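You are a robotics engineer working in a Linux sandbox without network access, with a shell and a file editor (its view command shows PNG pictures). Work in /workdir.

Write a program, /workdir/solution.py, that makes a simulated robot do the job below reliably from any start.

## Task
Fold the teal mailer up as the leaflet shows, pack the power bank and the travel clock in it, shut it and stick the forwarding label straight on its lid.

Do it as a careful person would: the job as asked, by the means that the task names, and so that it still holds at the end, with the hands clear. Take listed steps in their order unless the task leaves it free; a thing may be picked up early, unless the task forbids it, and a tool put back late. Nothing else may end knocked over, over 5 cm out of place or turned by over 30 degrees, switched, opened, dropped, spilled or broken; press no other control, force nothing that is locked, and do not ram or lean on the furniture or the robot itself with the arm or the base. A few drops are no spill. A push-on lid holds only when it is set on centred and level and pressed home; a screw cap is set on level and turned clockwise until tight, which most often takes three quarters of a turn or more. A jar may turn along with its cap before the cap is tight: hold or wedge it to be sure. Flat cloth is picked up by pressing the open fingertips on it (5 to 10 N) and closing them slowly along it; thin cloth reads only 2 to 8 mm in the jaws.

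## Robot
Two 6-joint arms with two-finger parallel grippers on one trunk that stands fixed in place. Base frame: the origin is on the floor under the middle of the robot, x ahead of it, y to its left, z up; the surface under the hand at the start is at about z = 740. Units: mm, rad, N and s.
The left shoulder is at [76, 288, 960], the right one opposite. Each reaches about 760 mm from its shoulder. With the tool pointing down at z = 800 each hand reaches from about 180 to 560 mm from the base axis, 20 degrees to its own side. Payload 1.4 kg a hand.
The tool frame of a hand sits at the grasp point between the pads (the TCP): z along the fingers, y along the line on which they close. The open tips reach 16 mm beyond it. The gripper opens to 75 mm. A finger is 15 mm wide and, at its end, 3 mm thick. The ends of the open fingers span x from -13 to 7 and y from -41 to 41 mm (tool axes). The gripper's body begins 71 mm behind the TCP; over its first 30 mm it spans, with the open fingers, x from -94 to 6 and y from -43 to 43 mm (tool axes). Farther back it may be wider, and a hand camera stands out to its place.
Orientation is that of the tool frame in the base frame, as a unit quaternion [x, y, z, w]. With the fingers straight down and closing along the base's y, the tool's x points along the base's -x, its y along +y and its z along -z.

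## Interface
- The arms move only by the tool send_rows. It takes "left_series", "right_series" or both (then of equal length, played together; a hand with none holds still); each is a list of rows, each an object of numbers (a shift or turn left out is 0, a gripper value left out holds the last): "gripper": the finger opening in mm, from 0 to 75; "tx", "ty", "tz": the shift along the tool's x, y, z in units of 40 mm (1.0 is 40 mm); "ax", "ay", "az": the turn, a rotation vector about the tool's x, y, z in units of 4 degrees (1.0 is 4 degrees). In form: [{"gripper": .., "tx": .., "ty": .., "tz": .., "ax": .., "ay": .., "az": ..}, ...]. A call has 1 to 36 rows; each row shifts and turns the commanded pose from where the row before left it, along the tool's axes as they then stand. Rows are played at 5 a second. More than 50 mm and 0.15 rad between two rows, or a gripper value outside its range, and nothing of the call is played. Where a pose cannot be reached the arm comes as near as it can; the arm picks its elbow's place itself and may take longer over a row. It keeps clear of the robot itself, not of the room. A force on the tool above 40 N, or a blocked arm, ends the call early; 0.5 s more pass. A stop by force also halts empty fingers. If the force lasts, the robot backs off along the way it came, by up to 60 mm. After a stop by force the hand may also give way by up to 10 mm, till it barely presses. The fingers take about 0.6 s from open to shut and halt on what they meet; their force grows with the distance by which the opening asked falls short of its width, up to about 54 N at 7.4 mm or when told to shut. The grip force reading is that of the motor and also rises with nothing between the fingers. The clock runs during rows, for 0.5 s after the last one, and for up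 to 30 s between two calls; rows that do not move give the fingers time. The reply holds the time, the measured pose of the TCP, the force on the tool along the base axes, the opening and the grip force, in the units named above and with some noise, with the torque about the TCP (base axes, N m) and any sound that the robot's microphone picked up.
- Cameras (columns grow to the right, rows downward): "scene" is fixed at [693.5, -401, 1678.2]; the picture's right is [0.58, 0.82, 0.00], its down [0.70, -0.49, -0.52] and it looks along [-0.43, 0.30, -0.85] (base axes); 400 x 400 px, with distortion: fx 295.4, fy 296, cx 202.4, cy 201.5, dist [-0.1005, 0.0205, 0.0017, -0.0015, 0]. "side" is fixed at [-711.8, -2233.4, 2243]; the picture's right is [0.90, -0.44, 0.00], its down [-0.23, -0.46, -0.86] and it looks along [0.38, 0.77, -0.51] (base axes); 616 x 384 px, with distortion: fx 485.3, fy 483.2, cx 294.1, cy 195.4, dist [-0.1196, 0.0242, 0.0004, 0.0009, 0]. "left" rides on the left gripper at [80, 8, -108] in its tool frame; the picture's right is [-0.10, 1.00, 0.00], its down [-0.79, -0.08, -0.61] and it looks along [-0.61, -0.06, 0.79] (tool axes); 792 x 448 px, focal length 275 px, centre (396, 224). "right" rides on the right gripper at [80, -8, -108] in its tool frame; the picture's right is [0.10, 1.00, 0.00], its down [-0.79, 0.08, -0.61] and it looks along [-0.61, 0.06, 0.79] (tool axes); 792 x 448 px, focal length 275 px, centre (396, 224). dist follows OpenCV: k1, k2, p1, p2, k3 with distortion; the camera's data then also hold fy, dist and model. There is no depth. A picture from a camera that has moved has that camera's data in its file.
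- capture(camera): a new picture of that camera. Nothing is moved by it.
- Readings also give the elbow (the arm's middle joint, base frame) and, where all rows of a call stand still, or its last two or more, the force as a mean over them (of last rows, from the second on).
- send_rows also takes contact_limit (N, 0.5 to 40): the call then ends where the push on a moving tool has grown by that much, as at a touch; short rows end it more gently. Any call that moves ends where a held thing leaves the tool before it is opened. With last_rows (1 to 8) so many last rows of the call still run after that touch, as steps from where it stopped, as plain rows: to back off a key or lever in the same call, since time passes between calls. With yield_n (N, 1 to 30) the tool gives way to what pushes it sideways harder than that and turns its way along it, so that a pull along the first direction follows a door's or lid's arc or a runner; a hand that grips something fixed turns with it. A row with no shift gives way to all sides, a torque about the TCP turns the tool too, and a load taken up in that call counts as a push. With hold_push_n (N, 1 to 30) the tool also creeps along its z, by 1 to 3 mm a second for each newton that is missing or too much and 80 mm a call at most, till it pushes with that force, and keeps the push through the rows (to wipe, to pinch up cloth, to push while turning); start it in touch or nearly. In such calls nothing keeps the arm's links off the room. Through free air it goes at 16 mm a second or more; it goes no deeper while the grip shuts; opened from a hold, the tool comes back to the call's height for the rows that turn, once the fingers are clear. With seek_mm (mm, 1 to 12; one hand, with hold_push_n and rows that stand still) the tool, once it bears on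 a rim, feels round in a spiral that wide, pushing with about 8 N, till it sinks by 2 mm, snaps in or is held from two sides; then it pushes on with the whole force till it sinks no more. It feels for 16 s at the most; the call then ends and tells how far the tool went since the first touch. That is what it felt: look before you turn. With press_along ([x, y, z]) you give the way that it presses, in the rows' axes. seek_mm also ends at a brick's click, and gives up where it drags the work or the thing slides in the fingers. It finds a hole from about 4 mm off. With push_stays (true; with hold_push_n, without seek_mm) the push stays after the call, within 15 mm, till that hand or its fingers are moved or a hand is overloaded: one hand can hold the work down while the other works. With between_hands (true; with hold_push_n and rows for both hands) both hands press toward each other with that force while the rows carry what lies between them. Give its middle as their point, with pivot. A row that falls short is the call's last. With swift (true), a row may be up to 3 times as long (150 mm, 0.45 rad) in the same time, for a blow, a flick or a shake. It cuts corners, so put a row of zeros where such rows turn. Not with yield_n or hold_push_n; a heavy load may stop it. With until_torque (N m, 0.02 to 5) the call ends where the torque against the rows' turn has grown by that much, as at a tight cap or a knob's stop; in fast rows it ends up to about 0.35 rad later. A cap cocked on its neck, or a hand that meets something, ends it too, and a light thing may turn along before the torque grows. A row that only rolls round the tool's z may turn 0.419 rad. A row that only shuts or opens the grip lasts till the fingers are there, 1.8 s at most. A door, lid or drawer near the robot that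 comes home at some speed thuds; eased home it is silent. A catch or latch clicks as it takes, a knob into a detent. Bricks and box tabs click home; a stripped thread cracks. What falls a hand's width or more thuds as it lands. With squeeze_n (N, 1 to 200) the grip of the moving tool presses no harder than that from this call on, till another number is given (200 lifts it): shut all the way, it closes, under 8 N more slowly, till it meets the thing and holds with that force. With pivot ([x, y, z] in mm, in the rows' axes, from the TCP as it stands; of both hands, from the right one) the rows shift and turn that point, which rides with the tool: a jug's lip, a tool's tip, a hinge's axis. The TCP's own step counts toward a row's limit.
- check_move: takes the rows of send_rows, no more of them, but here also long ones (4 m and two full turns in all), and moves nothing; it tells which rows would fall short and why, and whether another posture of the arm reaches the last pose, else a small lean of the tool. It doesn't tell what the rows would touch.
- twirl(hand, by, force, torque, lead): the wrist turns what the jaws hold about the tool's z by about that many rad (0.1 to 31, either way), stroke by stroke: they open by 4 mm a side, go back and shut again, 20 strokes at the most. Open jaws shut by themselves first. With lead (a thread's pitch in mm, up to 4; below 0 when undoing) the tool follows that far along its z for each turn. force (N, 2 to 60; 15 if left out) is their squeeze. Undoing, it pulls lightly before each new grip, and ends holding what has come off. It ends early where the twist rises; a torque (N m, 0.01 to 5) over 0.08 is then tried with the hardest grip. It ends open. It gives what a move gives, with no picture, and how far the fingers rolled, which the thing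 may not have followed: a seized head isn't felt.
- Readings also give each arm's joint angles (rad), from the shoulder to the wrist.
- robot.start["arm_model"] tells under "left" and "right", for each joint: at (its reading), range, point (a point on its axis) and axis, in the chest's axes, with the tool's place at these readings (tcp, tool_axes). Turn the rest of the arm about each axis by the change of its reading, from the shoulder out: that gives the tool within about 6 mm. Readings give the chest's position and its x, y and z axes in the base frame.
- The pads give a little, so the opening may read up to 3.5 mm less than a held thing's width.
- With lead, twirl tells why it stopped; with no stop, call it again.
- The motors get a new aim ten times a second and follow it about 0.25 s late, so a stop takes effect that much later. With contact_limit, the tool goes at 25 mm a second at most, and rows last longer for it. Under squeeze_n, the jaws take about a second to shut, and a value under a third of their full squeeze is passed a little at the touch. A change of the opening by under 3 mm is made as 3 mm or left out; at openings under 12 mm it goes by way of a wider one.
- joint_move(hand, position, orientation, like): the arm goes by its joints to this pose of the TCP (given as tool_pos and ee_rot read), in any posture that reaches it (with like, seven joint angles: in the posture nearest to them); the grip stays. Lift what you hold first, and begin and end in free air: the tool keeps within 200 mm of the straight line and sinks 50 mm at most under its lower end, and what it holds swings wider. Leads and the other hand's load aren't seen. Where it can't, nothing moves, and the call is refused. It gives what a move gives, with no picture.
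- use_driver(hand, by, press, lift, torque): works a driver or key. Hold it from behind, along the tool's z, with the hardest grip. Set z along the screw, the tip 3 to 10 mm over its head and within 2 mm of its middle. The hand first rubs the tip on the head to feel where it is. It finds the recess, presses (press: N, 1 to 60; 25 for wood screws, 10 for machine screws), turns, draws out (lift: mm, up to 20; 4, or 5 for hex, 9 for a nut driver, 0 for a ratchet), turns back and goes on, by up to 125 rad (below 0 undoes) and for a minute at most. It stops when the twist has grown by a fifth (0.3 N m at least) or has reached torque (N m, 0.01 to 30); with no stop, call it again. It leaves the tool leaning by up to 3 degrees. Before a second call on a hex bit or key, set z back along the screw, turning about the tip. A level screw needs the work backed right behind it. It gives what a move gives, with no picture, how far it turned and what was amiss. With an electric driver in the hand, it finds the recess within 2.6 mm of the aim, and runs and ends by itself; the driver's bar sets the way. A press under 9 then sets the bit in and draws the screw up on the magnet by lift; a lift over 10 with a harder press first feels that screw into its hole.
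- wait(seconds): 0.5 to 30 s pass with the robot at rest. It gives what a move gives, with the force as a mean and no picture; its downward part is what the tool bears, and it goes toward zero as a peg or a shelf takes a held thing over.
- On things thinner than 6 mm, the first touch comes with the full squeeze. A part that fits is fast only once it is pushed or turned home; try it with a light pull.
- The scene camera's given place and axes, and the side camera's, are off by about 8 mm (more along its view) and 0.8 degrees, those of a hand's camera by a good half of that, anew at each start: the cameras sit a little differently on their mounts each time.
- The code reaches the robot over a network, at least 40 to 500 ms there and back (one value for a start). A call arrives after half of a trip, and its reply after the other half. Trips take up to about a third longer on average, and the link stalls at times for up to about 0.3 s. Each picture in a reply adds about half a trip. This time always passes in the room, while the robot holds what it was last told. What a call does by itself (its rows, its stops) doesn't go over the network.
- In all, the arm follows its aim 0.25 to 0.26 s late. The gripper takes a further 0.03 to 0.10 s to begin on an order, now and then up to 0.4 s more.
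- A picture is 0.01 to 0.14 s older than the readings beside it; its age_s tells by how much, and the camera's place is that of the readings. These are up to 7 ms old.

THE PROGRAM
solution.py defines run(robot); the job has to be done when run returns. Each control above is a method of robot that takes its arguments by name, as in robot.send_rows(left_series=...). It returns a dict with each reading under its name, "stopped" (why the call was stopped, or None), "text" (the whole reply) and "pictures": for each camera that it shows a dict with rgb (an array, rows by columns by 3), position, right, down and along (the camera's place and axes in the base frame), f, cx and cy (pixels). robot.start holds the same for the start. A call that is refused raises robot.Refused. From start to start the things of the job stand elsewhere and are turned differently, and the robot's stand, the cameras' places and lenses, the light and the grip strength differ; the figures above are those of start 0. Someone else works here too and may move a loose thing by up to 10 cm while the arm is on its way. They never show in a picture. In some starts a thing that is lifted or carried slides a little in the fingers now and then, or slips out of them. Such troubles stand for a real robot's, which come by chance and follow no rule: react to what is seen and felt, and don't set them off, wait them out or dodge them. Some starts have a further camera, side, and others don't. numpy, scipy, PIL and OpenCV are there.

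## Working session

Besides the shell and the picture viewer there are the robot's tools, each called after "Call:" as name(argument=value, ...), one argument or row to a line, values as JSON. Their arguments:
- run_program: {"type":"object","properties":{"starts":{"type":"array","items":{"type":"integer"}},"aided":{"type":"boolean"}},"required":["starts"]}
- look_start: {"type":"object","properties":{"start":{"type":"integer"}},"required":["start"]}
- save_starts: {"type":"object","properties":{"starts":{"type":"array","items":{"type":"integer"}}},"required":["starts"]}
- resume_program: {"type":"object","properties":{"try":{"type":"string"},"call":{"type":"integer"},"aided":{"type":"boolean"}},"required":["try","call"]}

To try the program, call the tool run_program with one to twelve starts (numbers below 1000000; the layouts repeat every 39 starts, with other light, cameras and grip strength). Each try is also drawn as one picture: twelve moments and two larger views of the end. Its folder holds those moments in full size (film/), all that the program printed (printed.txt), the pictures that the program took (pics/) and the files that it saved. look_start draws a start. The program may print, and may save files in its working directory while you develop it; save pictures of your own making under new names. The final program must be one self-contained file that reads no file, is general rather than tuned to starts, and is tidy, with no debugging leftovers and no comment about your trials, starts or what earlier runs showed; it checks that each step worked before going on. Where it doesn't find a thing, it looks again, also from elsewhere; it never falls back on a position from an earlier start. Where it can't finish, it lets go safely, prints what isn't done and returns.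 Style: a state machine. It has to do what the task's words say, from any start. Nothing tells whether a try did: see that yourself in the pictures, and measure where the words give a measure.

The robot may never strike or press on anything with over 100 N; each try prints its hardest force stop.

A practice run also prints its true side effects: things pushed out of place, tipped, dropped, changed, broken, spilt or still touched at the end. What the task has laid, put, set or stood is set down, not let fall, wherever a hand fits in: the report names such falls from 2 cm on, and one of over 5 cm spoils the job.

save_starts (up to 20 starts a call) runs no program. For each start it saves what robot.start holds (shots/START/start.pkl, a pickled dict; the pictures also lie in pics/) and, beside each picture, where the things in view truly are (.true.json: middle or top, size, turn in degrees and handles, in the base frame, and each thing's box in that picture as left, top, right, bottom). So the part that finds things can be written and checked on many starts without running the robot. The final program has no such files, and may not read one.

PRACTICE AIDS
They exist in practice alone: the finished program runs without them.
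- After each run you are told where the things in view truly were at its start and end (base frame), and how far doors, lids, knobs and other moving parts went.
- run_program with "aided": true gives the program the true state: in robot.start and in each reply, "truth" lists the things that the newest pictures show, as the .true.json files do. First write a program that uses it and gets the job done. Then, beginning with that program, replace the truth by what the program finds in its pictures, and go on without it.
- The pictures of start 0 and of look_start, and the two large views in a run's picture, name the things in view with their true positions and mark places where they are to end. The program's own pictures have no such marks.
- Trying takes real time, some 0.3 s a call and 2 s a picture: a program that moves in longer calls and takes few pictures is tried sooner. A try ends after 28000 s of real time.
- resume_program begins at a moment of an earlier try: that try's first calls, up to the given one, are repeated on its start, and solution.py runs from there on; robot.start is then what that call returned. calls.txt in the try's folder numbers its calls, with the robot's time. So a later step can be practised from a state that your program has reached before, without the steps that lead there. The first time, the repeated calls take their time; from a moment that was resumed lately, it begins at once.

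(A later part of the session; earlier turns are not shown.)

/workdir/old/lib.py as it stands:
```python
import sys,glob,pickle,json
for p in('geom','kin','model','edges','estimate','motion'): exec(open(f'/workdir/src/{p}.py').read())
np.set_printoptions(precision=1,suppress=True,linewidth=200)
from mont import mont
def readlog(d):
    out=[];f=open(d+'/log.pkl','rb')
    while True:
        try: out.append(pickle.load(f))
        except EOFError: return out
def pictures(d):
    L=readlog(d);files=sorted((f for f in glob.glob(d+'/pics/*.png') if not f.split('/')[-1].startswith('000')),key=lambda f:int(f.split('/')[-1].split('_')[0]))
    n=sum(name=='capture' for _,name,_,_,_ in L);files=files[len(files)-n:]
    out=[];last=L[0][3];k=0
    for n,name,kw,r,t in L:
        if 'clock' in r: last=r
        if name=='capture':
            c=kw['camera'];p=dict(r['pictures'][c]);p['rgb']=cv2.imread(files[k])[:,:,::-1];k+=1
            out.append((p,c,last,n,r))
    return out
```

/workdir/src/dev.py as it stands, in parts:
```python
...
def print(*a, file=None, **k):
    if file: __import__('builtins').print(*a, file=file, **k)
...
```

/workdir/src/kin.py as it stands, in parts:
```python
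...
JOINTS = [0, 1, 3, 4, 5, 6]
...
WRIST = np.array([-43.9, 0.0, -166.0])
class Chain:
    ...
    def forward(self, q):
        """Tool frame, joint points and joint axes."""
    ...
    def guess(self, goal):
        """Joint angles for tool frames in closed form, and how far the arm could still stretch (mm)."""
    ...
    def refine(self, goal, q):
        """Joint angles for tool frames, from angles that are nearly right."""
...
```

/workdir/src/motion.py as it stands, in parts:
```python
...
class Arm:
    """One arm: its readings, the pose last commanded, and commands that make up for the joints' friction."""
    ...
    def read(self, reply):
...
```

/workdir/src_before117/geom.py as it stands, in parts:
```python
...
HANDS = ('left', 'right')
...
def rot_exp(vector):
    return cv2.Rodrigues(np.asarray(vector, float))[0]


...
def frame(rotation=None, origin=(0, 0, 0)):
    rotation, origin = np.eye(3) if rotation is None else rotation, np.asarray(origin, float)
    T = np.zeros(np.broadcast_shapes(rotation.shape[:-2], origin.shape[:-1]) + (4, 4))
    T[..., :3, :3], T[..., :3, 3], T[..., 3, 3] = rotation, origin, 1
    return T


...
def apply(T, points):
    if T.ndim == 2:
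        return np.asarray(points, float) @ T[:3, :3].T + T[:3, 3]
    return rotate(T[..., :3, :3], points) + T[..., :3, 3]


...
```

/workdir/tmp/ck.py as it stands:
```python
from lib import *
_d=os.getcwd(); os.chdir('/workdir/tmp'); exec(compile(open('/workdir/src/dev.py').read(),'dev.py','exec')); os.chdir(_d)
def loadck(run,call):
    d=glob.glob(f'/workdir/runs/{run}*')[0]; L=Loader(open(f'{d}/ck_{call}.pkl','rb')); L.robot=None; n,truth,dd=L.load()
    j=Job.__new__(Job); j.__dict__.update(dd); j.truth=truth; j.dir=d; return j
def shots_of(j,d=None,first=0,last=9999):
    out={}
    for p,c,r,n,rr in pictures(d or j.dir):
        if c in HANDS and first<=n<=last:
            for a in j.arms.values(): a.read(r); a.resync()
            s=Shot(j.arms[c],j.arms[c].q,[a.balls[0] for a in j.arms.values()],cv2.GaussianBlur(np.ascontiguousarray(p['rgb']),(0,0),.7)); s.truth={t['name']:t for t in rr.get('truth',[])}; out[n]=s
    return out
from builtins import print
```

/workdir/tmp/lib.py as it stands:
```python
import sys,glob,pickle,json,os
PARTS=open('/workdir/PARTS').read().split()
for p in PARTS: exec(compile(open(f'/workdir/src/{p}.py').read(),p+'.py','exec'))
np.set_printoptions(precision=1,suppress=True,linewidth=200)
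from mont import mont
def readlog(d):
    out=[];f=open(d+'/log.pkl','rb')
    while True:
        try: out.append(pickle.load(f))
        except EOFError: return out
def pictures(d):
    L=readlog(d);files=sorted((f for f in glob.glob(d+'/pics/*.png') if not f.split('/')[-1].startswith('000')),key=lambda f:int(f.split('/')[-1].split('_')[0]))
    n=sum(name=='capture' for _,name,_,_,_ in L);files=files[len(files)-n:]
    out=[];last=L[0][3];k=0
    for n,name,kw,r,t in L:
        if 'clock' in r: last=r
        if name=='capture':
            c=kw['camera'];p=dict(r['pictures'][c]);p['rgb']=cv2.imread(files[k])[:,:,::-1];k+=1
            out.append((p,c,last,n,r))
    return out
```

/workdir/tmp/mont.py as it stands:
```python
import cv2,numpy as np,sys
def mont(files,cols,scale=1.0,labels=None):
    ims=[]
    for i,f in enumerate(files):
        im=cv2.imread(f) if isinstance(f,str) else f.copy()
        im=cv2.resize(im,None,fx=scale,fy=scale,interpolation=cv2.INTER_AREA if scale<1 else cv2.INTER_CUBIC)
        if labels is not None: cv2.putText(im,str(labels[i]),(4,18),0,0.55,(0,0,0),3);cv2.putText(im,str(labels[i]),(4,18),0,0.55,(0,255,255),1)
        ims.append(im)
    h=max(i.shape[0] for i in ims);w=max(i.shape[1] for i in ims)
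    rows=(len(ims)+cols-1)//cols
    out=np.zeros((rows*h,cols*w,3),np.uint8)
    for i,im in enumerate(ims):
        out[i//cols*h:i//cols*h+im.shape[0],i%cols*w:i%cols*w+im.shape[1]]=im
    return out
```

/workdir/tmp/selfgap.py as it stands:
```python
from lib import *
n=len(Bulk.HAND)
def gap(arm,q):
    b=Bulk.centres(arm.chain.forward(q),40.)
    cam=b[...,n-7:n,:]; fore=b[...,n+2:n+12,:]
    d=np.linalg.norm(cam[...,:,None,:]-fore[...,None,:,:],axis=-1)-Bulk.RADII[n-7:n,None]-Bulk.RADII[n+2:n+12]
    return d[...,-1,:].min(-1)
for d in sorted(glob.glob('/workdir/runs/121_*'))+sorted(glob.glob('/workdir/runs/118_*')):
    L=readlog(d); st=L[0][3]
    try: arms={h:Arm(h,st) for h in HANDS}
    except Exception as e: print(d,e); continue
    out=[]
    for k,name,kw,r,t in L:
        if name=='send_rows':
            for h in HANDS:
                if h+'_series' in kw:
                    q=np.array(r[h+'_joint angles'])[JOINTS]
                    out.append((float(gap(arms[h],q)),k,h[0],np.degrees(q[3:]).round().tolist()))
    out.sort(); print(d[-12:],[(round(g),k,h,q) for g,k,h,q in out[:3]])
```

```bash
cd /workdir/tmp; sed -i "s/    try: arms=.*/    for p in st['pictures'].values(): p['rgb']=np.zeros((448,792,3),np.uint8)\n    try: arms={h:Arm(h,st) for h in HANDS}/" selfgap.py; python3 selfgap.py
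```

```text
121_start127 [(20, 379, 'r', [52.0, 21.0, 91.0]), (20, 377, 'r', [52.0, 21.0, 92.0]), (20, 378, 'r', [52.0, 21.0, 92.0])]
/121_start40 [(26, 367, 'r', [27.0, 23.0, 76.0]), (32, 364, 'r', [50.0, 23.0, 67.0]), (32, 366, 'r', [50.0, 23.0, 67.0])]
/121_start52 [(22, 393, 'r', [54.0, 23.0, 94.0]), (22, 392, 'r', [54.0, 23.0, 94.0]), (23, 391, 'r', [54.0, 23.0, 93.0])]
/121_start54 [(19, 700, 'r', [44.0, 160.0, -87.0]), (21, 724, 'r', [-23.0, 22.0, 90.0]), (26, 736, 'r', [28.0, 26.0, 92.0])]
/121_start55 [(44, 590, 'r', [-78.0, 139.0, -89.0]), (59, 104, 'l', [61.0, 43.0, 58.0]), (61, 378, 'r', [20.0, 128.0, -103.0])]
/121_start58 [(25, 404, 'r', [32.0, 23.0, 76.0]), (30, 403, 'r', [53.0, 23.0, 69.0]), (31, 400, 'r', [74.0, 25.0, 54.0])]
/121_start59 [(26, 433, 'r', [30.0, 23.0, 75.0]), (31, 431, 'r', [53.0, 23.0, 67.0]), (31, 432, 'r', [53.0, 23.0, 67.0])]
/121_start80 [(49, 29, 'r', [78.0, 43.0, 102.0]), (54, 11, 'l', [-7.0, 39.0, 59.0]), (54, 35, 'r', [-8.0, 48.0, 89.0])]
/121_start83 [(24, 380, 'r', [53.0, 24.0, 96.0]), (24, 381, 'r', [52.0, 24.0, 96.0]), (24, 382, 'r', [52.0, 24.0, 96.0])]
/121_start85 [(26, 432, 'r', [32.0, 21.0, 72.0]), (28, 426, 'r', [74.0, 23.0, 48.0]), (29, 433, 'r', [69.0, 23.0, 50.0])]
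/121_start87 [(23, 361, 'r', [32.0, 22.0, 79.0]), (28, 358, 'r', [54.0, 22.0, 70.0]), (28, 359, 'r', [54.0, 22.0, 70.0])]
/121_start90 [(46, 130, 'l', [48.0, 41.0, 80.0]), (59, 11, 'l', [34.0, 52.0, 88.0]), (65, 21, 'l', [76.0, 47.0, 22.0])]
/118_start42 [(45, 278, 'r', [46.0, 30.0, 58.0]), (48, 279, 'r', [74.0, 42.0, 76.0]), (54, 102, 'l', [57.0, 43.0, 65.0])]
/118_start47 [(52, 159, 'l', [54.0, 40.0, 63.0]), (71, 14, 'l', [74.0, 53.0, 44.0]), (75, 213, 'r', [74.0, 42.0, 8.0])]
/118_start50 [(29, 672, 'l', [52.0, 28.0, 98.0]), (30, 674, 'l', [54.0, 28.0, 97.0]), (30, 673, 'l', [53.0, 28.0, 98.0])]
/118_start53 [(56, 117, 'l', [56.0, 43.0, 63.0]), (64, 11, 'l', [61.0, 51.0, 64.0]), (67, 15, 'l', [36.0, 56.0, 73.0])]
/118_start57 [(20, 376, 'l', [54.0, 21.0, 88.0]), (21, 375, 'l', [53.0, 22.0, 90.0]), (21, 374, 'l', [54.0, 22.0, 88.0])]
/118_start64 [(54, 414, 'l', [25.0, 29.0, 47.0]), (58, 139, 'l', [64.0, 44.0, 61.0]), (60, 412, 'l', [45.0, 29.0, 41.0])]
/118_start69 [(21, 356, 'l', [54.0, 22.0, 93.0]), (21, 355, 'l', [54.0, 22.0, 93.0]), (21, 354, 'l', [54.0, 22.0, 93.0])]
/118_start72 [(27, 367, 'l', [73.0, 26.0, 78.0]), (27, 364, 'l', [73.0, 26.0, 79.0]), (28, 368, 'l', [81.0, 26.0, 79.0])]
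/118_start80 [(30, 630, 'l', [22.0, 152.0, -79.0]), (37, 625, 'l', [-71.0, 145.0, -85.0]), (45, 697, 'l', [1.0, 36.0, 69.0])]
/118_start83 [(52, 14, 'l', [52.0, 46.0, 82.0]), (55, 104, 'l', [53.0, 42.0, 62.0]), (58, 13, 'l', [48.0, 50.0, 77.0])]
/118_start85 [(56, 14, 'l', [74.0, 46.0, 70.0]), (61, 150, 'l', [63.0, 43.0, 54.0]), (62, 26, 'r', [38.0, 126.0, -94.0])]
/118_start88 [(25, 660, 'r', [-17.0, 156.0, -83.0]), (25, 364, 'l', [30.0, 23.0, 76.0]), (29, 361, 'l', [50.0, 23.0, 70.0])]
```

```bash
cd /workdir/tmp; cat > cmdq.py <<'E'
from lib import *
d=glob.glob(f'/workdir/runs/{sys.argv[1]}*')[0]; a,b=map(int,sys.argv[2:4]); h=sys.argv[4]
L=readlog(d); st=L[0][3]
for p in st['pictures'].values(): p['rgb']=np.zeros((448,792,3),np.uint8)
arm=Arm(h,st); C=arm.stated.copy(); qc=arm.q.copy()
for n,name,kw,r,t in L[1:]:
    if 'clock' not in r or name=='capture': continue
    arm.read(r)
    for row in kw.get(h+'_series',[]):
        C=C@frame(rot_exp(np.radians(4*np.array([row['ax'],row['ay'],row['az']]))),40*np.array([row['tx'],row['ty'],row['tz']]))
        qc=arm.chain.refine(C,arm.chain.refine(C,qc))
        if a<=n<=b and len(kw[h+'_series'])<9: print('    row',np.degrees(qc),C[:3,3])
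    if a<=n<=b: print(n,name,'cmd',np.degrees(qc),C[:3,3],'is',np.degrees(arm.q),arm.stated[:3,3],r[h+'_contact_force'],r[h+'_torque'])
    if r.get('stopped') or name=='joint_move': C=arm.stated.copy(); qc=arm.q.copy()
E
python3 cmdq.py 121_start90 180 182 right;python3 cmdq.py 121_start90 259 264 right; python3 cmdq.py 121_start90 295 299 right; grep -A3 "lean=-.*slope=50" ../runs/121_start{40,54}/dev.txt | cut -c1-150
```

```text
180 send_rows cmd [-9.2 67.7 55.4 80.6 48.  -9.4] [ 453.3 -256.6  809.1] is [-8.7 66.7 55.5 79.5 49.  -8.7] [ 457.4 -255.5  811.5] [-7.3, 2.6, 0.7] [-0.1, -0.06, -0.03]
    row [-7.5 73.8 47.6 84.  47.7 -7.4] [ 459.1 -244.1  794.5]
    row [-6.9 80.4 38.2 87.8 46.9 -6.8] [ 467.  -238.5  780.4]
    row [-6.9 80.4 38.2 87.8 46.9 -6.8] [ 467.  -238.5  780.4]
    row [-6.9 80.4 38.2 87.8 46.9 -6.8] [ 467.  -238.5  780.4]
182 send_rows cmd [-6.9 80.4 38.2 87.8 46.9 -6.8] [ 467.  -238.5  780.4] is [-8.8 83.  21.3 74.2 49.   6.7] [ 566.9 -264.4  792.2] [-14.2, 9.3, -3.5] [-1.23, -4.92, -0.86]
259 send_rows cmd [ -9.7 108.4 -28.1 123.7  47.9  -9.5] [ 452.5 -259.6  810.1] is [-9.2 66.4 55.6 79.7 49.1 -9. ] [ 457.2 -259.5  813.2] [-7.3, 2.9, 1.7] [-0.06, -0.07, -0.01]
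    row [ -8.  108.1 -24.  120.6  47.8  -8. ] [ 455.9 -247.5  797.7]
    row [ -7.3 107.8 -19.9 118.4  47.   -7.5] [ 457.  -241.   788.2]
    row [ -6.6 107.1 -14.9 115.9  46.2  -7.1] [ 458.1 -234.6  778.8]
    row [ -6.6 107.1 -14.9 115.9  46.2  -7.1] [ 458.1 -234.6  778.8]
    row [ -6.6 107.1 -14.9 115.9  46.2  -7.1] [ 458.1 -234.6  778.8]
261 send_rows cmd [ -6.6 107.1 -14.9 115.9  46.2  -7.1] [ 458.1 -234.6  778.8] is [-7.3 76.8 43.6 76.2 47.8 -5. ] [ 490.  -245.6  769.2] [-21.1, 1.3, 10.8] [-0.5, -1.32, 0.11]
263 send_rows cmd [ -6.6 107.1 -14.9 115.9  46.2  -7.1] [ 458.1 -234.6  778.8] is [-7.3 77.  43.  76.4 47.6 -5.6] [ 491.4 -245.3  769.4] [-16.0, 2.6, 2.9] [-0.35, -1.19, -0.03]
264 send_rows cmd [ -6.6 107.1 -14.9 115.9  46.2  -7.1] [ 458.1 -234.6  778.8] is [-7.3 77.1 42.9 76.5 47.5 -5.7] [ 491.6 -245.2  769.5] [-14.3, 2.0, 3.1] [-0.34, -1.19, -0.01]
295 send_rows cmd [ -8.9 109.2 -29.7 124.6  47.8  -9.4] [ 449.3 -253.2  809.9] is [-8.4 65.4 57.8 79.6 48.8 -8.9] [ 450.1 -252.5  814.8] [-7.0, 2.0, 1.8] [-0.08, 0.03, 0.0]
    row [ -7.2 109.6 -26.8 122.5  47.5  -7.9] [ 449.8 -240.9  798.8]
    row [ -6.6 109.6 -23.3 120.2  46.8  -7.5] [ 451.9 -234.8  788.6]
    row [ -5.9 109.2 -19.3 117.6  46.   -7.1] [ 453.9 -228.6  778.3]
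    row [ -5.9 109.2 -19.3 117.6  46.   -7.1] [ 453.9 -228.6  778.3]
    row [ -5.9 109.2 -19.3 117.6  46.   -7.1] [ 453.9 -228.6  778.3]
297 send_rows cmd [ -5.9 109.2 -19.3 117.6  46.   -7.1] [ 453.9 -228.6  778.3] is [-6.2 75.3 48.1 77.6 47.  -7.5] [ 470.4 -234.7  771.6] [-8.9, 2.5, 0.5] [-0.13, -0.48, 0.07]
299 send_rows cmd [ -5.9 109.2 -19.3 117.6  46.   -7.1] [ 453.9 -228.6  778.3] is [-6.2 75.4 47.8 77.7 46.9 -7.5] [ 471.2 -234.4  771.8] [-9.9, 2.3, 1.3] [-0.12, -0.47, 0.01]
../runs/121_start40/dev.txt:156  stroke r side=-1 lean=-26 along=100 slope=50 middle=0 last=-25 m=5
../runs/121_start40/dev.txt-162   look r 254 0.93 [ 458.3   10.  -122.7] d[-9. -7. -1.] TILT 5 t[22.3 -4.7  0.1] f=86 feR=-20?(-25) feL=-22
../runs/121_start40/dev.txt-   !! 181 right hand out of reach, approached as far as the arm can: row 1 (row 1: the arm can't take that pose from this 
../runs/121_start40/dev.txt-184   look r 400 0.80 [ 468.    13.3 -121.4] d[-11. -11.  -1.] f=89 b=89 feR=-20(-25) beR=8(0) feL=-22 beL=-12
--
../runs/121_start54/dev.txt:174  stroke r side=-1 lean=-26 along=100 slope=50 middle=0 last=-25 m=5
../runs/121_start54/dev.txt-180   look r 249 0.95 [ 399.8   11.6 -111.8] d[-10.   4.   0.] TILT 5 t[23.3 -4.7  0.4] f=84 feR=-27 feL=-24
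../runs/121_start54/dev.txt-   !! 199 right hand out of reach, approached as far as the arm can: row 1 (row 1: the arm can't take that pose from this 
../runs/121_start54/dev.txt-202   look r 227 0.92 [ 410.2   22.3 -108.9] d[-9.  1.  0.] f=91 b=86? feR=-26 feL=-24?
```

```bash
cd /workdir/tmp; cat > q4.py <<'E'
from lib import *
rows=[]
for d in sorted(glob.glob('/workdir/runs/1[012]*')):
    try: L=readlog(d)
    except Exception as e: continue
    for k,name,kw,r,t in L:
        if name=='send_rows':
            for h in HANDS:
                if h+'_series' in kw:
                    q=np.degrees(np.array(r[h+'_joint angles'])[JOINTS])
                    if abs(q[3])>77: rows.append((*q,np.linalg.norm(r[h+'_contact_force']),np.linalg.norm(r[h+'_torque']),d[14:],k,h[0]))
A=np.array([r[:8] for r in rows]); print(len(A))
for lo,hi in ((77,79),(79,80),(80,81),(81,83),(83,85),(85,90),(-79,-77),(-81,-79),(-83,-81),(-90,-83)):
    m=(A[:,3]>=lo)&(A[:,3]<hi); print(lo,hi,m.sum(),(m&(abs(A[:,5])<35)).sum())
for r in sorted(rows,key=lambda r:-r[3])[:40]: print(np.array(r[:8]),*r[8:])
print()
for r in [r for r in sorted(rows,key=lambda r:-r[3]) if abs(r[5])<35][:25]: print(np.array(r[:8]),*r[8:])
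E
python3 q4.py
```

```text
439
77 79 282 111
79 80 75 36
80 81 20 9
81 83 18 11
83 85 5 4
85 90 2 2
-79 -77 11 0
-81 -79 10 0
-83 -81 9 0
-90 -83 7 0
[-5.9 74.5  0.6 88.8 82.2  0.1  3.5  0. ] 121_start90 229 r
[-5.9 74.9  3.4 87.5 82.2  0.1  7.   0.1] 121_start90 231 r
[ 0.9 78.3 41.5 84.1 43.3 -1.2  5.2  0.1] 102_start3 175 r
[ 0.9 78.3 40.2 84.  43.  -1.1  1.3  0.1] 102_start3 174 r
[ 0.6 77.6 40.8 83.7 42.9 -1.   5.5  0.1] 102_start3 173 r
[ 0.9 77.5 41.8 83.3 43.7 -1.3  8.3  0.1] 102_start3 172 r
[15.3 47.3 44.8 83.3 81.8 97.5 10.5  0.2] 121_start54 722 l
[ 3.3 79.8 36.8 82.7 40.9  2.1  2.9  0.2] 102_start3 178 r
[ 10.5   1.2 100.6  82.4  99.1  78.7   5.    0.1] 102_start24 126 r
[  20.1   34.7   73.2   82.4   74.8 -113.3    3.4    0.1] 118_start80 285 r
[23.8 10.3 94.1 82.2 89.  22.2  5.9  0.1] 102_start24 129 r
[ 2.9 81.1 38.  81.6 42.5  2.2  7.3  0.7] 102_start3 176 r
[22.1  9.7 93.9 81.5 91.2 19.   5.3  0.1] 118_start42 434 l
[13.5  5.1 99.2 81.3 99.7 73.8  5.3  0.1] 115_start46 149 r
[22.5 10.1 93.7 81.3 91.3 19.3  5.4  0.1] 118_start42 160 l
[  9.    0.  101.1  81.3 101.   75.5   4.7   0.1] 118_start42 206 l
[  8.7   0.2 101.2  81.3 100.9  75.4   4.9   0.1] 118_start42 431 l
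[  9.3   0.1 101.2  81.2 101.   75.9   2.9   0.1] 118_start42 157 l
[ 1.9 77.4 44.1 81.2 42.4 -0.2  4.1  0.1] 118_start42 183 r
[ 2.2 77.5 43.7 81.1 42.3 -0.3  8.6  0.1] 118_start42 182 r
[22.7  9.8 94.  81.1 91.5 19.4  4.8  0.1] 118_start42 209 l
[ 7.6 71.6 54.9 81.1 44.3 -4.8  2.3  0.1] 121_start85 212 r
[26.3 14.  93.3 81.  88.1 17.4  5.2  0.1] 115_start46 152 r
[-4.5 56.5 66.  81.  25.7 78.5  4.6  0.1] 118_start72 372 l
[23.3 10.7 92.8 81.  90.6 17.   5.1  0.1] 121_start55 460 l
[ 13.8   7.8  97.4  80.9  89.2 -42.9   4.3   0.1] 102_start24 132 r
[ 1.9 78.  42.9 80.9 42.3 -0.2  2.8  0.1] 118_start42 185 r
[-4.5 56.5 66.1 80.9 25.7 78.6  2.   0.2] 118_start72 368 l
[  9.3   0.6 101.9  80.7 100.8  75.6   4.9   0.1] 102_start3 240 l
[ 10.2   1.4  99.9  80.7 100.7  73.4   3.8   0.1] 121_start55 457 l
[21.5 10.9 93.1 80.6 87.4 17.6  3.8  0.1] 121_start80 495 r
[ 10.4   1.4 100.1  80.5  99.3  74.5   4.4   0.1] 121_start83 435 l
[24.   9.9 94.6 80.3 89.4 17.7  6.1  0.1] 102_start24 129 l
[  9.7   0.8 100.2  80.3  98.5  75.7   5.4   0.1] 115_start46 178 l
[23.1  9.5 93.8 80.3 88.6 19.4  4.   0.1] 115_start46 181 l
[  8.5   0.9 100.3  80.3 101.8  77.6   4.7   0.1] 121_start90 196 l
[  8.6   0.5 100.7  80.3 102.   77.6   4.7   0.1] 121_start90 269 l
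[ 11.    0.6 101.4  80.2  99.2  74.1   4.3   0.1] 102_start24 126 l
[22.4  9.7 95.2 80.2 91.  19.3  4.5  0.1] 102_start3 243 l
[ 8.   1.8 99.9 80.2 97.4 73.8  3.8  0.1] 121_start80 492 r

[-5.9 74.5  0.6 88.8 82.2  0.1  3.5  0. ] 121_start90 229 r
[-5.9 74.9  3.4 87.5 82.2  0.1  7.   0.1] 121_start90 231 r
[ 0.9 78.3 41.5 84.1 43.3 -1.2  5.2  0.1] 102_start3 175 r
[ 0.9 78.3 40.2 84.  43.  -1.1  1.3  0.1] 102_start3 174 r
[ 0.6 77.6 40.8 83.7 42.9 -1.   5.5  0.1] 102_start3 173 r
[ 0.9 77.5 41.8 83.3 43.7 -1.3  8.3  0.1] 102_start3 172 r
[ 3.3 79.8 36.8 82.7 40.9  2.1  2.9  0.2] 102_start3 178 r
[23.8 10.3 94.1 82.2 89.  22.2  5.9  0.1] 102_start24 129 r
[ 2.9 81.1 38.  81.6 42.5  2.2  7.3  0.7] 102_start3 176 r
[22.1  9.7 93.9 81.5 91.2 19.   5.3  0.1] 118_start42 434 l
[22.5 10.1 93.7 81.3 91.3 19.3  5.4  0.1] 118_start42 160 l
[ 1.9 77.4 44.1 81.2 42.4 -0.2  4.1  0.1] 118_start42 183 r
[ 2.2 77.5 43.7 81.1 42.3 -0.3  8.6  0.1] 118_start42 182 r
[22.7  9.8 94.  81.1 91.5 19.4  4.8  0.1] 118_start42 209 l
[ 7.6 71.6 54.9 81.1 44.3 -4.8  2.3  0.1] 121_start85 212 r
[26.3 14.  93.3 81.  88.1 17.4  5.2  0.1] 115_start46 152 r
[23.3 10.7 92.8 81.  90.6 17.   5.1  0.1] 121_start55 460 l
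[ 1.9 78.  42.9 80.9 42.3 -0.2  2.8  0.1] 118_start42 185 r
[21.5 10.9 93.1 80.6 87.4 17.6  3.8  0.1] 121_start80 495 r
[24.   9.9 94.6 80.3 89.4 17.7  6.1  0.1] 102_start24 129 l
[23.1  9.5 93.8 80.3 88.6 19.4  4.   0.1] 115_start46 181 l
[22.4  9.7 95.2 80.2 91.  19.3  4.5  0.1] 102_start3 243 l
[23.5 10.3 93.6 80.1 89.3 18.2  5.4  0.1] 121_start83 438 l
[ 7.9 71.7 56.4 80.1 44.5 -5.   7.2  0.1] 121_start85 211 r
[21.6 10.2 93.8 80.1 92.  21.1  5.   0.1] 121_start90 199 l
```

```bash
cd /workdir/tmp; cat > cmdq.py <<'E'
from lib import *
def trace(d,h):
    L=readlog(d); st=L[0][3]
    for p in st['pictures'].values(): p['rgb']=np.zeros((448,792,3),np.uint8)
    arm=Arm(h,st); C=arm.stated.copy()
    for n,name,kw,r,t in L[1:]:
        if 'clock' not in r or name=='capture': continue
        arm.read(r); Cs=[]
        for row in kw.get(h+'_series',[]):
            C=C@frame(rot_exp(np.radians(4*np.array([row['ax'],row['ay'],row['az']]))),40*np.array([row['tx'],row['ty'],row['tz']])); Cs.append(C)
        if Cs:
            Cs=np.array(Cs); qs=arm.chain.refine(Cs,arm.chain.guess(Cs)[0]); yield n,np.degrees(qs),Cs,np.degrees(arm.q),arm.stated,r
        if r.get('stopped') or name=='joint_move': C=arm.stated.copy()
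if __name__=='__main__':
    d=glob.glob(f'/workdir/runs/{sys.argv[1]}*')[0]; a,b=map(int,sys.argv[2:4]); h=sys.argv[4]
    for n,qs,Cs,q,T,r in trace(d,h):
        if a<=n<=b: print(n,len(qs),'cmd',qs[-1],Cs[-1,:3,3],'is',q,T[:3,3],r[h+'_contact_force'],r[h+'_torque'])
E
python3 cmdq.py 121_start90 259 261 right; python3 cmdq.py 121_start90 295 297 right; python3 cmdq.py 121_start90 329 331 right; echo; python3 cmdq.py 121_start40 160 183 right; python3 cmdq.py 121_start40 536 540 right
cat > q5.py <<'E'
from cmdq import *
for d in sorted(glob.glob('/workdir/runs/121*')+glob.glob('/workdir/runs/118*')+glob.glob('/workdir/runs/102_start3')):
    for h in HANDS:
        for n,qs,Cs,q,T,r in trace(d,h):
            if abs(qs[-1,3])>83.5 or qs[-1,2]<38: print(d[14:],h[0],n,'cmd',qs[-1],'err',q-qs[-1],r[h+'_contact_force'])
E
python3 q5.py | head -70
```

```text
259 24 cmd [-9.7 67.6 55.5 80.9 47.9 -9.5] [ 452.5 -259.6  810.1] is [-9.2 66.4 55.6 79.7 49.1 -9. ] [ 457.2 -259.5  813.2] [-7.3, 2.9, 1.7] [-0.06, -0.07, -0.01]
261 5 cmd [-6.6 79.1 42.4 86.6 46.2 -7.1] [ 458.1 -234.6  778.8] is [-7.3 76.8 43.6 76.2 47.8 -5. ] [ 490.  -245.6  769.2] [-21.1, 1.3, 10.8] [-0.5, -1.32, 0.11]
295 24 cmd [-8.9 66.8 57.2 80.1 47.8 -9.4] [ 449.3 -253.2  809.9] is [-8.4 65.4 57.8 79.6 48.8 -8.9] [ 450.1 -252.5  814.8] [-7.0, 2.0, 1.8] [-0.08, 0.03, 0.0]
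297 5 cmd [-5.9 77.  46.8 83.8 46.  -7.1] [ 453.9 -228.6  778.3] is [-6.2 75.3 48.1 77.6 47.  -7.5] [ 470.4 -234.7  771.6] [-8.9, 2.5, 0.5] [-0.13, -0.48, 0.07]
329 23 cmd [-8.5 64.9 61.1 78.1 47.7 -9.3] [ 442.4 -249.8  810. ] is [-8.  63.2 62.3 76.9 48.7 -8.5] [ 443.3 -248.1  814. ] [-6.5, 2.7, 0.4] [-0.08, 0.0, 0.01]
331 5 cmd [-5.7 75.9 48.3 84.  46.1 -6.9] [ 449.9 -226.9  782.8] is [-5.9 74.2 49.4 77.9 47.1 -7.4] [ 466.5 -232.3  776.2] [-10.8, 2.6, 1.1] [-0.14, -0.52, 0.08]

161 21 cmd [ 0.5 56.3 75.7 50.8 43.7 20.1] [ 471.2 -166.1  811.7] is [ 0.2 55.  76.  51.4 44.9 19.5] [ 470.8 -170.6  816.4] [-6.3, 0.5, 1.6] [-0.11, -0.05, 0.01]
163 5 cmd [ 1.7 65.9 66.9 54.2 40.9 21. ] [ 476.1 -152.1  780.9] is [ 1.3 64.4 67.7 53.7 42.2 20.3] [ 478.  -157.5  784.6] [-6.4, 0.3, 1.7] [-0.04, -0.08, 0.04]
164 3 cmd [ 1.7 62.8 66.6 54.2 40.3 21.2] [ 486.2 -150.7  804.7] is [ 1.3 64.4 67.1 54.3 41.2 20.8] [ 480.1 -155.2  790. ] [1.3, -1.4, -2.7] [-0.09, -0.05, 0.09]
165 3 cmd [ 1.7 62.8 68.2 53.3 42.2 20. ] [ 480.9 -154.6  794.3] is [ 1.4 64.3 67.2 54.  41.4 20.7] [ 480.1 -155.   789.3] [4.4, -0.5, -2.1] [0.06, 0.1, -0.06]
166 3 cmd [ 1.7 62.8 68.4 53.1 42.3 19.8] [ 480.2 -155.   792.9] is [ 1.4 64.4 67.6 53.8 41.5 20.3] [ 478.5 -155.4  787.1] [6.8, -0.4, -1.4] [0.05, 0.07, -0.03]
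167 7 cmd [ 4.  71.  62.8 49.5 40.6 24.6] [ 487.6 -131.7  754.2] is [ 2.9 68.3 63.2 51.7 41.3 24.6] [ 491.4 -141.   772.7] [-8.8, -3.3, 6.7] [-0.62, -0.26, -0.32]
168 5 cmd [ 4.  65.3 61.8 54.  40.6 23.6] [ 497.4 -131.2  802.8] is [ 3.2 67.2 61.8 53.4 39.7 23.5] [ 495.9 -136.5  789.6] [-0.2, -1.2, -2.7] [0.03, -0.08, -0.06]
169 6 cmd [ 4.8 62.2 70.3 44.  44.7 26.1] [ 493.2 -131.5  782.6] is [ 4.  63.2 69.2 45.9 42.7 25. ] [ 491.9 -134.7  784. ] [6.0, -3.0, 0.3] [0.07, -0.15, -0.03]
174 36 cmd [ 24.3  33.1 151.1 -58.5  67.6 -64.7] [ 407.1 -114.4  775.8] is [ 24.1  31.3 150.2 -61.8  64.3 -63.5] [419.8 -99.1 802.9] [-0.4, -0.9, 6.7] [0.33, 0.09, 0.12]
175 4 cmd [ 28.6  35.  153.1 -62.9  74.8 -72.7] [ 400.7 -111.   773. ] is [ 28.5  33.3 152.3 -67.3  71.8 -70.7] [414.2 -94.1 802. ] [-0.1, -1.5, 8.2] [0.47, 0.31, 0.09]
176 4 cmd [ 33.9  38.8 155.8 -66.6  84.  -79.8] [ 380.9 -115.1  757.5] is [ 33.7  36.6 154.3 -75.   81.7 -76.9] [407.5 -90.3 803.6] [1.1, -0.8, 8.9] [0.57, 0.52, 0.0]
177 2 cmd [ 33.3  38.1 156.1 -62.   83.7 -78.9] [ 371.2 -125.5  745.1] is [ 33.3  36.  154.5 -73.   81.8 -77.2] [405.9 -95.  799.5] [0.9, 0.6, 5.6] [0.66, 0.35, 0.02]
178 2 cmd [ 34.   42.4 156.5 -61.3  83.6 -78.4] [ 350.2 -133.9  717.5] is [ 33.6  38.3 155.2 -76.7  81.9 -77.1] [402.2 -95.3 795.3] [-0.9, -0.7, 13.4] [0.78, 0.43, 0.13]
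180 19 cmd [ 12.5  33.9 141.  -51.5  50.4 -25.8] [ 436.8 -123.1  789.3] is [ 12.7  32.5 141.4 -54.   51.6 -27.1] [ 446.7 -123.2  803.4] [-1.9, -0.2, 3.7] [-0.15, -0.06, -0.01]
181 3 cmd [ 12.5  33.9 141.  -51.5  50.4 -25.8] [ 436.8 -123.1  789.3] is [ 12.8  32.4 141.3 -54.   51.8 -27.2] [ 447.3 -122.9  804. ] [-0.8, 0.1, 0.8] [0.0, 0.06, 0.0]
183 5 cmd [  5.9  22.  148.3 -45.2  44.9 -32.2] [ 415.8 -161.5  823. ] is [  5.9  23.2 148.  -47.2  45.7 -31.2] [ 420.4 -162.3  821.6] [2.7, 1.7, -3.0] [0.02, -0.02, -0.05]
536 3 cmd [ 48.   41.3  88.5  23.7 123.9  39.2] [441.1  18.5 828.5] is [ 48.3  42.9  89.5  25.2 122.1  40. ] [426.2  13.2 806.8] [-0.5, -0.7, -2.4] [0.04, 0.09, -0.03]
537 3 cmd [ 48.   41.2  90.4  23.7 121.3  39.2] [429.7  16.5 817.5] is [ 48.2  42.8  89.9  24.8 121.   39.9] [423.7  14.9 804.8] [2.3, 4.8, -1.8] [-0.01, 0.01, -0.04]
538 8 cmd [ 48.1  48.1  92.   19.8 122.2  40.6] [419.9   4.9 759.4] is [ 48.4  44.9  90.8  21.8 121.8  40.2] [424.4  15.  787.7] [-2.1, -0.8, 9.9] [0.18, 0.15, 0.15]
539 3 cmd [ 48.1  48.1  92.   19.8 122.2  40.6] [419.9   4.9 759.4] is [ 48.4  44.6  90.7  21.8 122.4  40.1] [426.2  14.6 791.2] [-0.1, -0.7, 0.9] [0.03, 0.02, 0.0]
102_start3 r 172 cmd [ 1.2 78.8 40.5 84.3 42.6 -0.7] err [-0.2 -1.4  1.4 -1.   1.1 -0.5] [-8.0, 1.0, 1.8]
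102_start3 r 173 cmd [ 0.5 79.1 39.8 84.8 42.1 -0.6] err [ 0.1 -1.8  1.5 -1.4  0.9 -0.3] [-5.3, 0.1, 1.3]
102_start3 r 174 cmd [ 1.2 79.5 39.8 85.2 43.8 -1.6] err [-0.3 -1.1  0.3 -1.2 -0.8  0.5] [-0.9, 0.0, 0.9]
102_start3 r 176 cmd [ 3.7 83.2 37.2 79.9 41.5  2.6] err [-0.8 -2.3  1.1  1.4  0.9 -0.2] [-1.7, -3.9, 5.9]
102_start3 r 178 cmd [ 3.8 79.2 35.2 84.5 41.5  1.8] err [-0.4  0.7  1.6 -1.8 -0.6  0.3] [-2.6, -0.5, -1.2]
118_start69 r 132 cmd [ 20.7  88.4  36.6  75.9  28.5 -33.8] err [ 0.6 -6.6  2.6 -2.7 -4.8  2.5] [-3.5, 1.0, 11.1]
118_start88 r 492 cmd [-14.6  66.8  35.3  66.5  56.2 -76.8] err [-0.5 -0.5 -0.4  0.   0.5  0.4] [-9.9, 2.5, -0.3]
121_start54 l 722 cmd [15.  49.1 43.6 85.8 82.3 97.4] err [ 0.2 -1.9  1.5 -2.7 -0.4  0.2] [-9.7, 2.0, -3.5]
121_start87 r 480 cmd [  3.8  69.8  35.8  37.8 119.2  51.3] err [ 0.3  0.1 -1.2  1.6 -1.  -0.5] [-0.2, -0.1, 1.6]
121_start90 r 182 cmd [-6.9 80.4 38.2 87.8 46.9 -6.8] err [ -1.9   2.6 -16.8 -13.5   2.1  13.4] [-14.2, 9.3, -3.5]
121_start90 r 186 cmd [-8.8 83.  21.3 74.2 49.   6.7] err [ 0.9 -5.7 17.5  1.  -2.1 -9. ] [8.9, -1.6, 1.4]
121_start90 r 187 cmd [-8.7 72.7 34.1 83.4 48.5 -2.8] err [ 1.  -0.8 11.9 -5.2  0.2 -9.4] [4.5, -0.3, -3.8]
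121_start90 r 193 cmd [ -7.7  66.7  41.5  85.8  48.6 -12.9] err [ 0.   1.3  0.8 -8.3  0.   0.4] [-2.7, 2.9, -3.2]
121_start90 r 223 cmd [-7.  79.8 40.6 87.3 46.4 -7.1] err [ -1.7   1.4 -14.3 -12.9   2.5  10.3] [-29.4, 8.3, 5.5]
121_start90 r 227 cmd [-8.8 81.2 26.3 74.4 49.   3.1] err [ -1.9  11.6 -17.5   6.1  -4.    3.6] [-3.4, 1.6, -3.1]
121_start90 r 231 cmd [-5.9 63.4 25.2 76.  82.1  0.1] err [ -0.   11.5 -22.   11.5  -0.   -0. ] [-5.5, -0.5, -4.3]
121_start90 r 261 cmd [-6.6 79.1 42.4 86.6 46.2 -7.1] err [ -0.7  -2.3   1.2 -10.3   1.6   2.1] [-21.1, 1.3, 10.8]
121_start90 r 265 cmd [-6.6 79.1 42.4 86.6 46.2 -7.1] err [-0.6 -2.1 -0.  -9.9 -1.   2.8] [-10.9, 2.3, 5.7]
121_start90 r 266 cmd [-7.9 70.6 40.5 83.7 48.2 -6.2] err [ 0.2  1.4  0.6 -7.1 -0.9  0.6] [1.5, 0.9, -4.3]
121_start90 r 297 cmd [-5.9 77.  46.8 83.8 46.  -7.1] err [-0.3 -1.7  1.3 -6.2  1.  -0.5] [-8.9, 2.5, 0.5]
121_start90 r 301 cmd [-5.9 77.  46.8 83.8 46.  -7.1] err [-0.2 -1.9  1.2 -6.3 -0.4  0.6] [-7.7, 2.1, 3.3]
121_start90 r 302 cmd [-6.7 68.5 46.  84.6 47.6 -8.1] err [ 0.2  1.8  0.6 -6.6 -0.7  0.8] [0.4, 0.8, -4.0]
121_start90 r 331 cmd [-5.7 75.9 48.3 84.  46.1 -6.9] err [-0.2 -1.7  1.1 -6.1  1.  -0.5] [-10.8, 2.6, 1.1]
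```

```bash
cd /workdir/tmp; python3 - <<'E'
from lib import *
L=readlog('/workdir/runs/121_start90')
for n,name,kw,r,t in L:
    if n in (193,266,302,297): print(n,r['text'][-520:],'\n')
P=pictures('/workdir/runs/121_start90')
ims=[p['rgb'][:,:,::-1] for p,c,last,n,r in P if n in (181,183,262,298)]
print([(n,c) for p,c,last,n,r in P if n>175][:30])
cv2.imwrite('a.png',np.vstack([np.hstack(ims[:2]),np.hstack(ims[2:4])]))
E
```

```text
193 176.1]
right_tool_pos: [514.8, -257.6, 832.7]
right_ee_rot: [-0.015, 0.933, 0.358, -0.001]
right_contact_force: [-2.7, 2.9, -3.2]
right_torque: [-0.06, -0.68, -0.07]
right_grip_width: 74.6
right_gripper_force: 0.1
right_joint angles: [-0.134, 1.189, 0.0, 0.735, 1.354, 0.848, -0.22]
right_elbow: [323.1, -335.9, 1058.0]
right joints allow a turn about the tool's z of: [2.269, -1.745]
chest position: [0.0, -0.1, 960.2]
chest axes: [[1.0, 0.0, 0.0], [0.0, 1.0, 0.0], [0.0, 0.0, 1.0]]
stops so far: 1, the hardest at 73 N 

266 , 1168.9]
right_tool_pos: [514.5, -250.9, 812.2]
right_ee_rot: [0.047, 0.928, 0.369, -0.035]
right_contact_force: [1.5, 0.9, -4.3]
right_torque: [-0.01, -0.58, -0.06]
right_grip_width: 74.4
right_gripper_force: 0.1
right_joint angles: [-0.134, 1.258, 0.0, 0.71, 1.34, 0.827, -0.099]
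right_elbow: [329.0, -336.0, 1040.9]
right joints allow a turn about the tool's z of: [2.269, -1.92]
chest position: [-0.1, -0.1, 960.2]
chest axes: [[1.0, 0.0, 0.0], [0.0, 1.0, 0.0], [0.0, 0.0, 1.0]]
stops so far: 3, the hardest at 73 N 

297 4.7, 771.6]
right_ee_rot: [0.056, 0.916, 0.378, -0.125]
right_contact_force: [-8.9, 2.5, 0.5]
right_mean force: [-8.8, 1.71, 1.05]
right_torque: [-0.13, -0.48, 0.07]
right_grip_width: 53.6
right_gripper_force: 0.0
right_joint angles: [-0.108, 1.314, 0.0, 0.838, 1.354, 0.82, -0.131]
right_elbow: [334.0, -330.0, 1026.9]
right joints allow a turn about the tool's z of: [2.269, -1.92]
chest position: [-0.1, -0.1, 960.2]
chest axes: [[1.0, 0.0, 0.0], [0.0, 1.0, 0.0], [0.0, 0.0, 1.0]]
stops so far: 3, the hardest at 73 N 

302 , 1173.9]
right_tool_pos: [490.6, -238.5, 810.2]
right_ee_rot: [0.041, 0.922, 0.376, -0.076]
right_contact_force: [0.4, 0.8, -4.0]
right_torque: [0.0, -0.52, -0.03]
right_grip_width: 74.4
right_gripper_force: 0.0
right_joint angles: [-0.113, 1.229, 0.0, 0.808, 1.365, 0.819, -0.127]
right_elbow: [327.0, -330.1, 1048.0]
right joints allow a turn about the tool's z of: [2.269, -1.92]
chest position: [-0.1, -0.1, 960.2]
chest axes: [[1.0, 0.0, 0.0], [0.0, 1.0, 0.0], [0.0, 0.0, 1.0]]
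stops so far: 3, the hardest at 73 N 

[(181, 'right'), (183, 'scene'), (189, 'scene'), (197, 'left'), (198, 'right'), (200, 'left'), (201, 'right'), (203, 'left'), (204, 'right'), (207, 'left'), (222, 'right'), (224, 'scene'), (230, 'scene'), (234, 'left'), (235, 'right'), (237, 'left'), (238, 'right'), (240, 'left'), (241, 'right'), (244, 'left'), (260, 'right'), (262, 'scene'), (270, 'left'), (271, 'right'), (273, 'left'), (274, 'right'), (276, 'left'), (277, 'right'), (280, 'left'), (296, 'right')]Traceback (most recent call last):
  File "<stdin>", line 8, in <module>
    return _nx.concatenate(arrs, 1, dtype=dtype, casting=casting)
           ~~~~~~~~~~~~~~~^^^^^^^^^^^^^^^^^^^^^^^^^^^^^^^^^^^^^^^
ValueError: all the input array dimensions except for the concatenation axis must match exactly, but along dimension 0, the array at index 0 has size 448 and the array at index 1 has size 400
```

View /workdir/tmp/a.png

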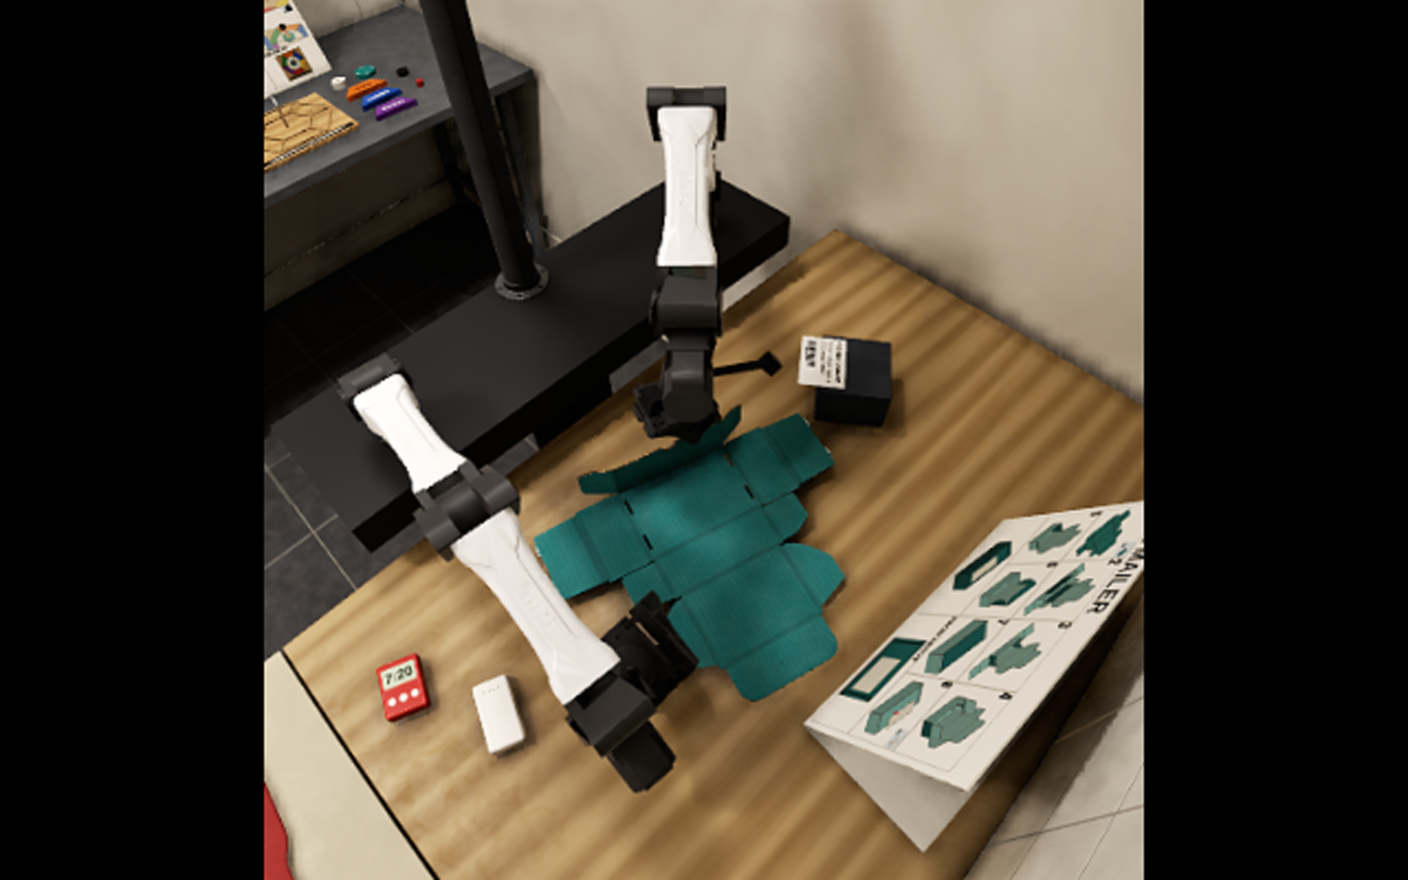

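```bash
cd /workdir/tmp; python3 - <<'E'
from cmdq import *
L=readlog('/workdir/runs/121_start90'); st=L[0][3]
for p in st['pictures'].values(): p['rgb']=np.zeros((448,792,3),np.uint8)
arm=Arm('right',st)
T,P,A=arm.chain.forward(np.radians([-6.2,75.3,48.1,77.6,47,-7.5]))
print(T,P,A,apply(T,(83,0,-120)),apply(T,(-94,0,-86)),apply(T,WRIST),sep='\n')
from ck import *
for name,c in (('121_start90',161),('121_start85',None),('118_start42',None)):
    import re
    cks=sorted(int(re.search(r'ck_(\d+)',f)[1]) for f in glob.glob(f'/workdir/runs/{name}/ck_*'))
    j=loadck(name,c or cks[5]); print(name,j.arms['right'].model.terms[:12],j.arms['right'].model.terms[24:])
E
python3 - <<'E'
import sys; sys.path.insert(0,'/workdir/tmp')
from lib import *
P=pictures('/workdir/runs/121_start90')
ims=[cv2.resize(p['rgb'][:,:,::-1][150:400,60:310],None,fx=2.2,fy=2.2,interpolation=cv2.INTER_CUBIC) for p,c,last,n,r in P if n in (183,262,298)]
cv2.imwrite('/workdir/tmp/a.png',np.hstack(ims))
E
```

```text
[[  -1.     0.2   -0.2  470.2]
 [   0.     0.7    0.7 -234.9]
 [   0.3    0.7   -0.7  771.5]
 [   0.     0.     0.     1. ]]
[[  60.  -300.   919. ]
 [  79.9 -302.1  959.9]
 [ 333.8 -329.8 1027. ]
 [ 569.9 -355.6  942.1]
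 [ 580.2 -356.7  858.9]
 [ 537.  -327.8  848.9]]
[[ 0.   0.   1. ]
 [ 0.1  1.   0. ]
 [ 0.1  1.  -0. ]
 [ 0.1  1.  -0. ]
 [-0.9  0.1  0.4]
 [-0.2  0.7 -0.7]]
[ 412.8 -318.9  876. ]
[ 576.7 -296.4  804.6]
[ 543.4 -352.5  872.8]
121_start90 [ 1.1  0.7 -9.1 -0.8 -0.8 -0.1 -3.  -0.7  1.2  5.   0.8 -1.6] [ -0.5   0.8 -10.    0.1   0.1   0.1]
121_start85 [-0.2  1.6 -2.  -0.1 -1.  -0.  -0.7  0.7  0.4 -1.2  1.   2.9] [ 0.1 -0.6 -2.   0.4  0.3  0.1]
118_start42 [-0.2  2.  -4.1 -0.  -2.  -0.  -2.6  1.4  0.5  1.9  1.5  2.2] [ 2.9 -2.4  4.1  0.4  0.4  0.3]
```

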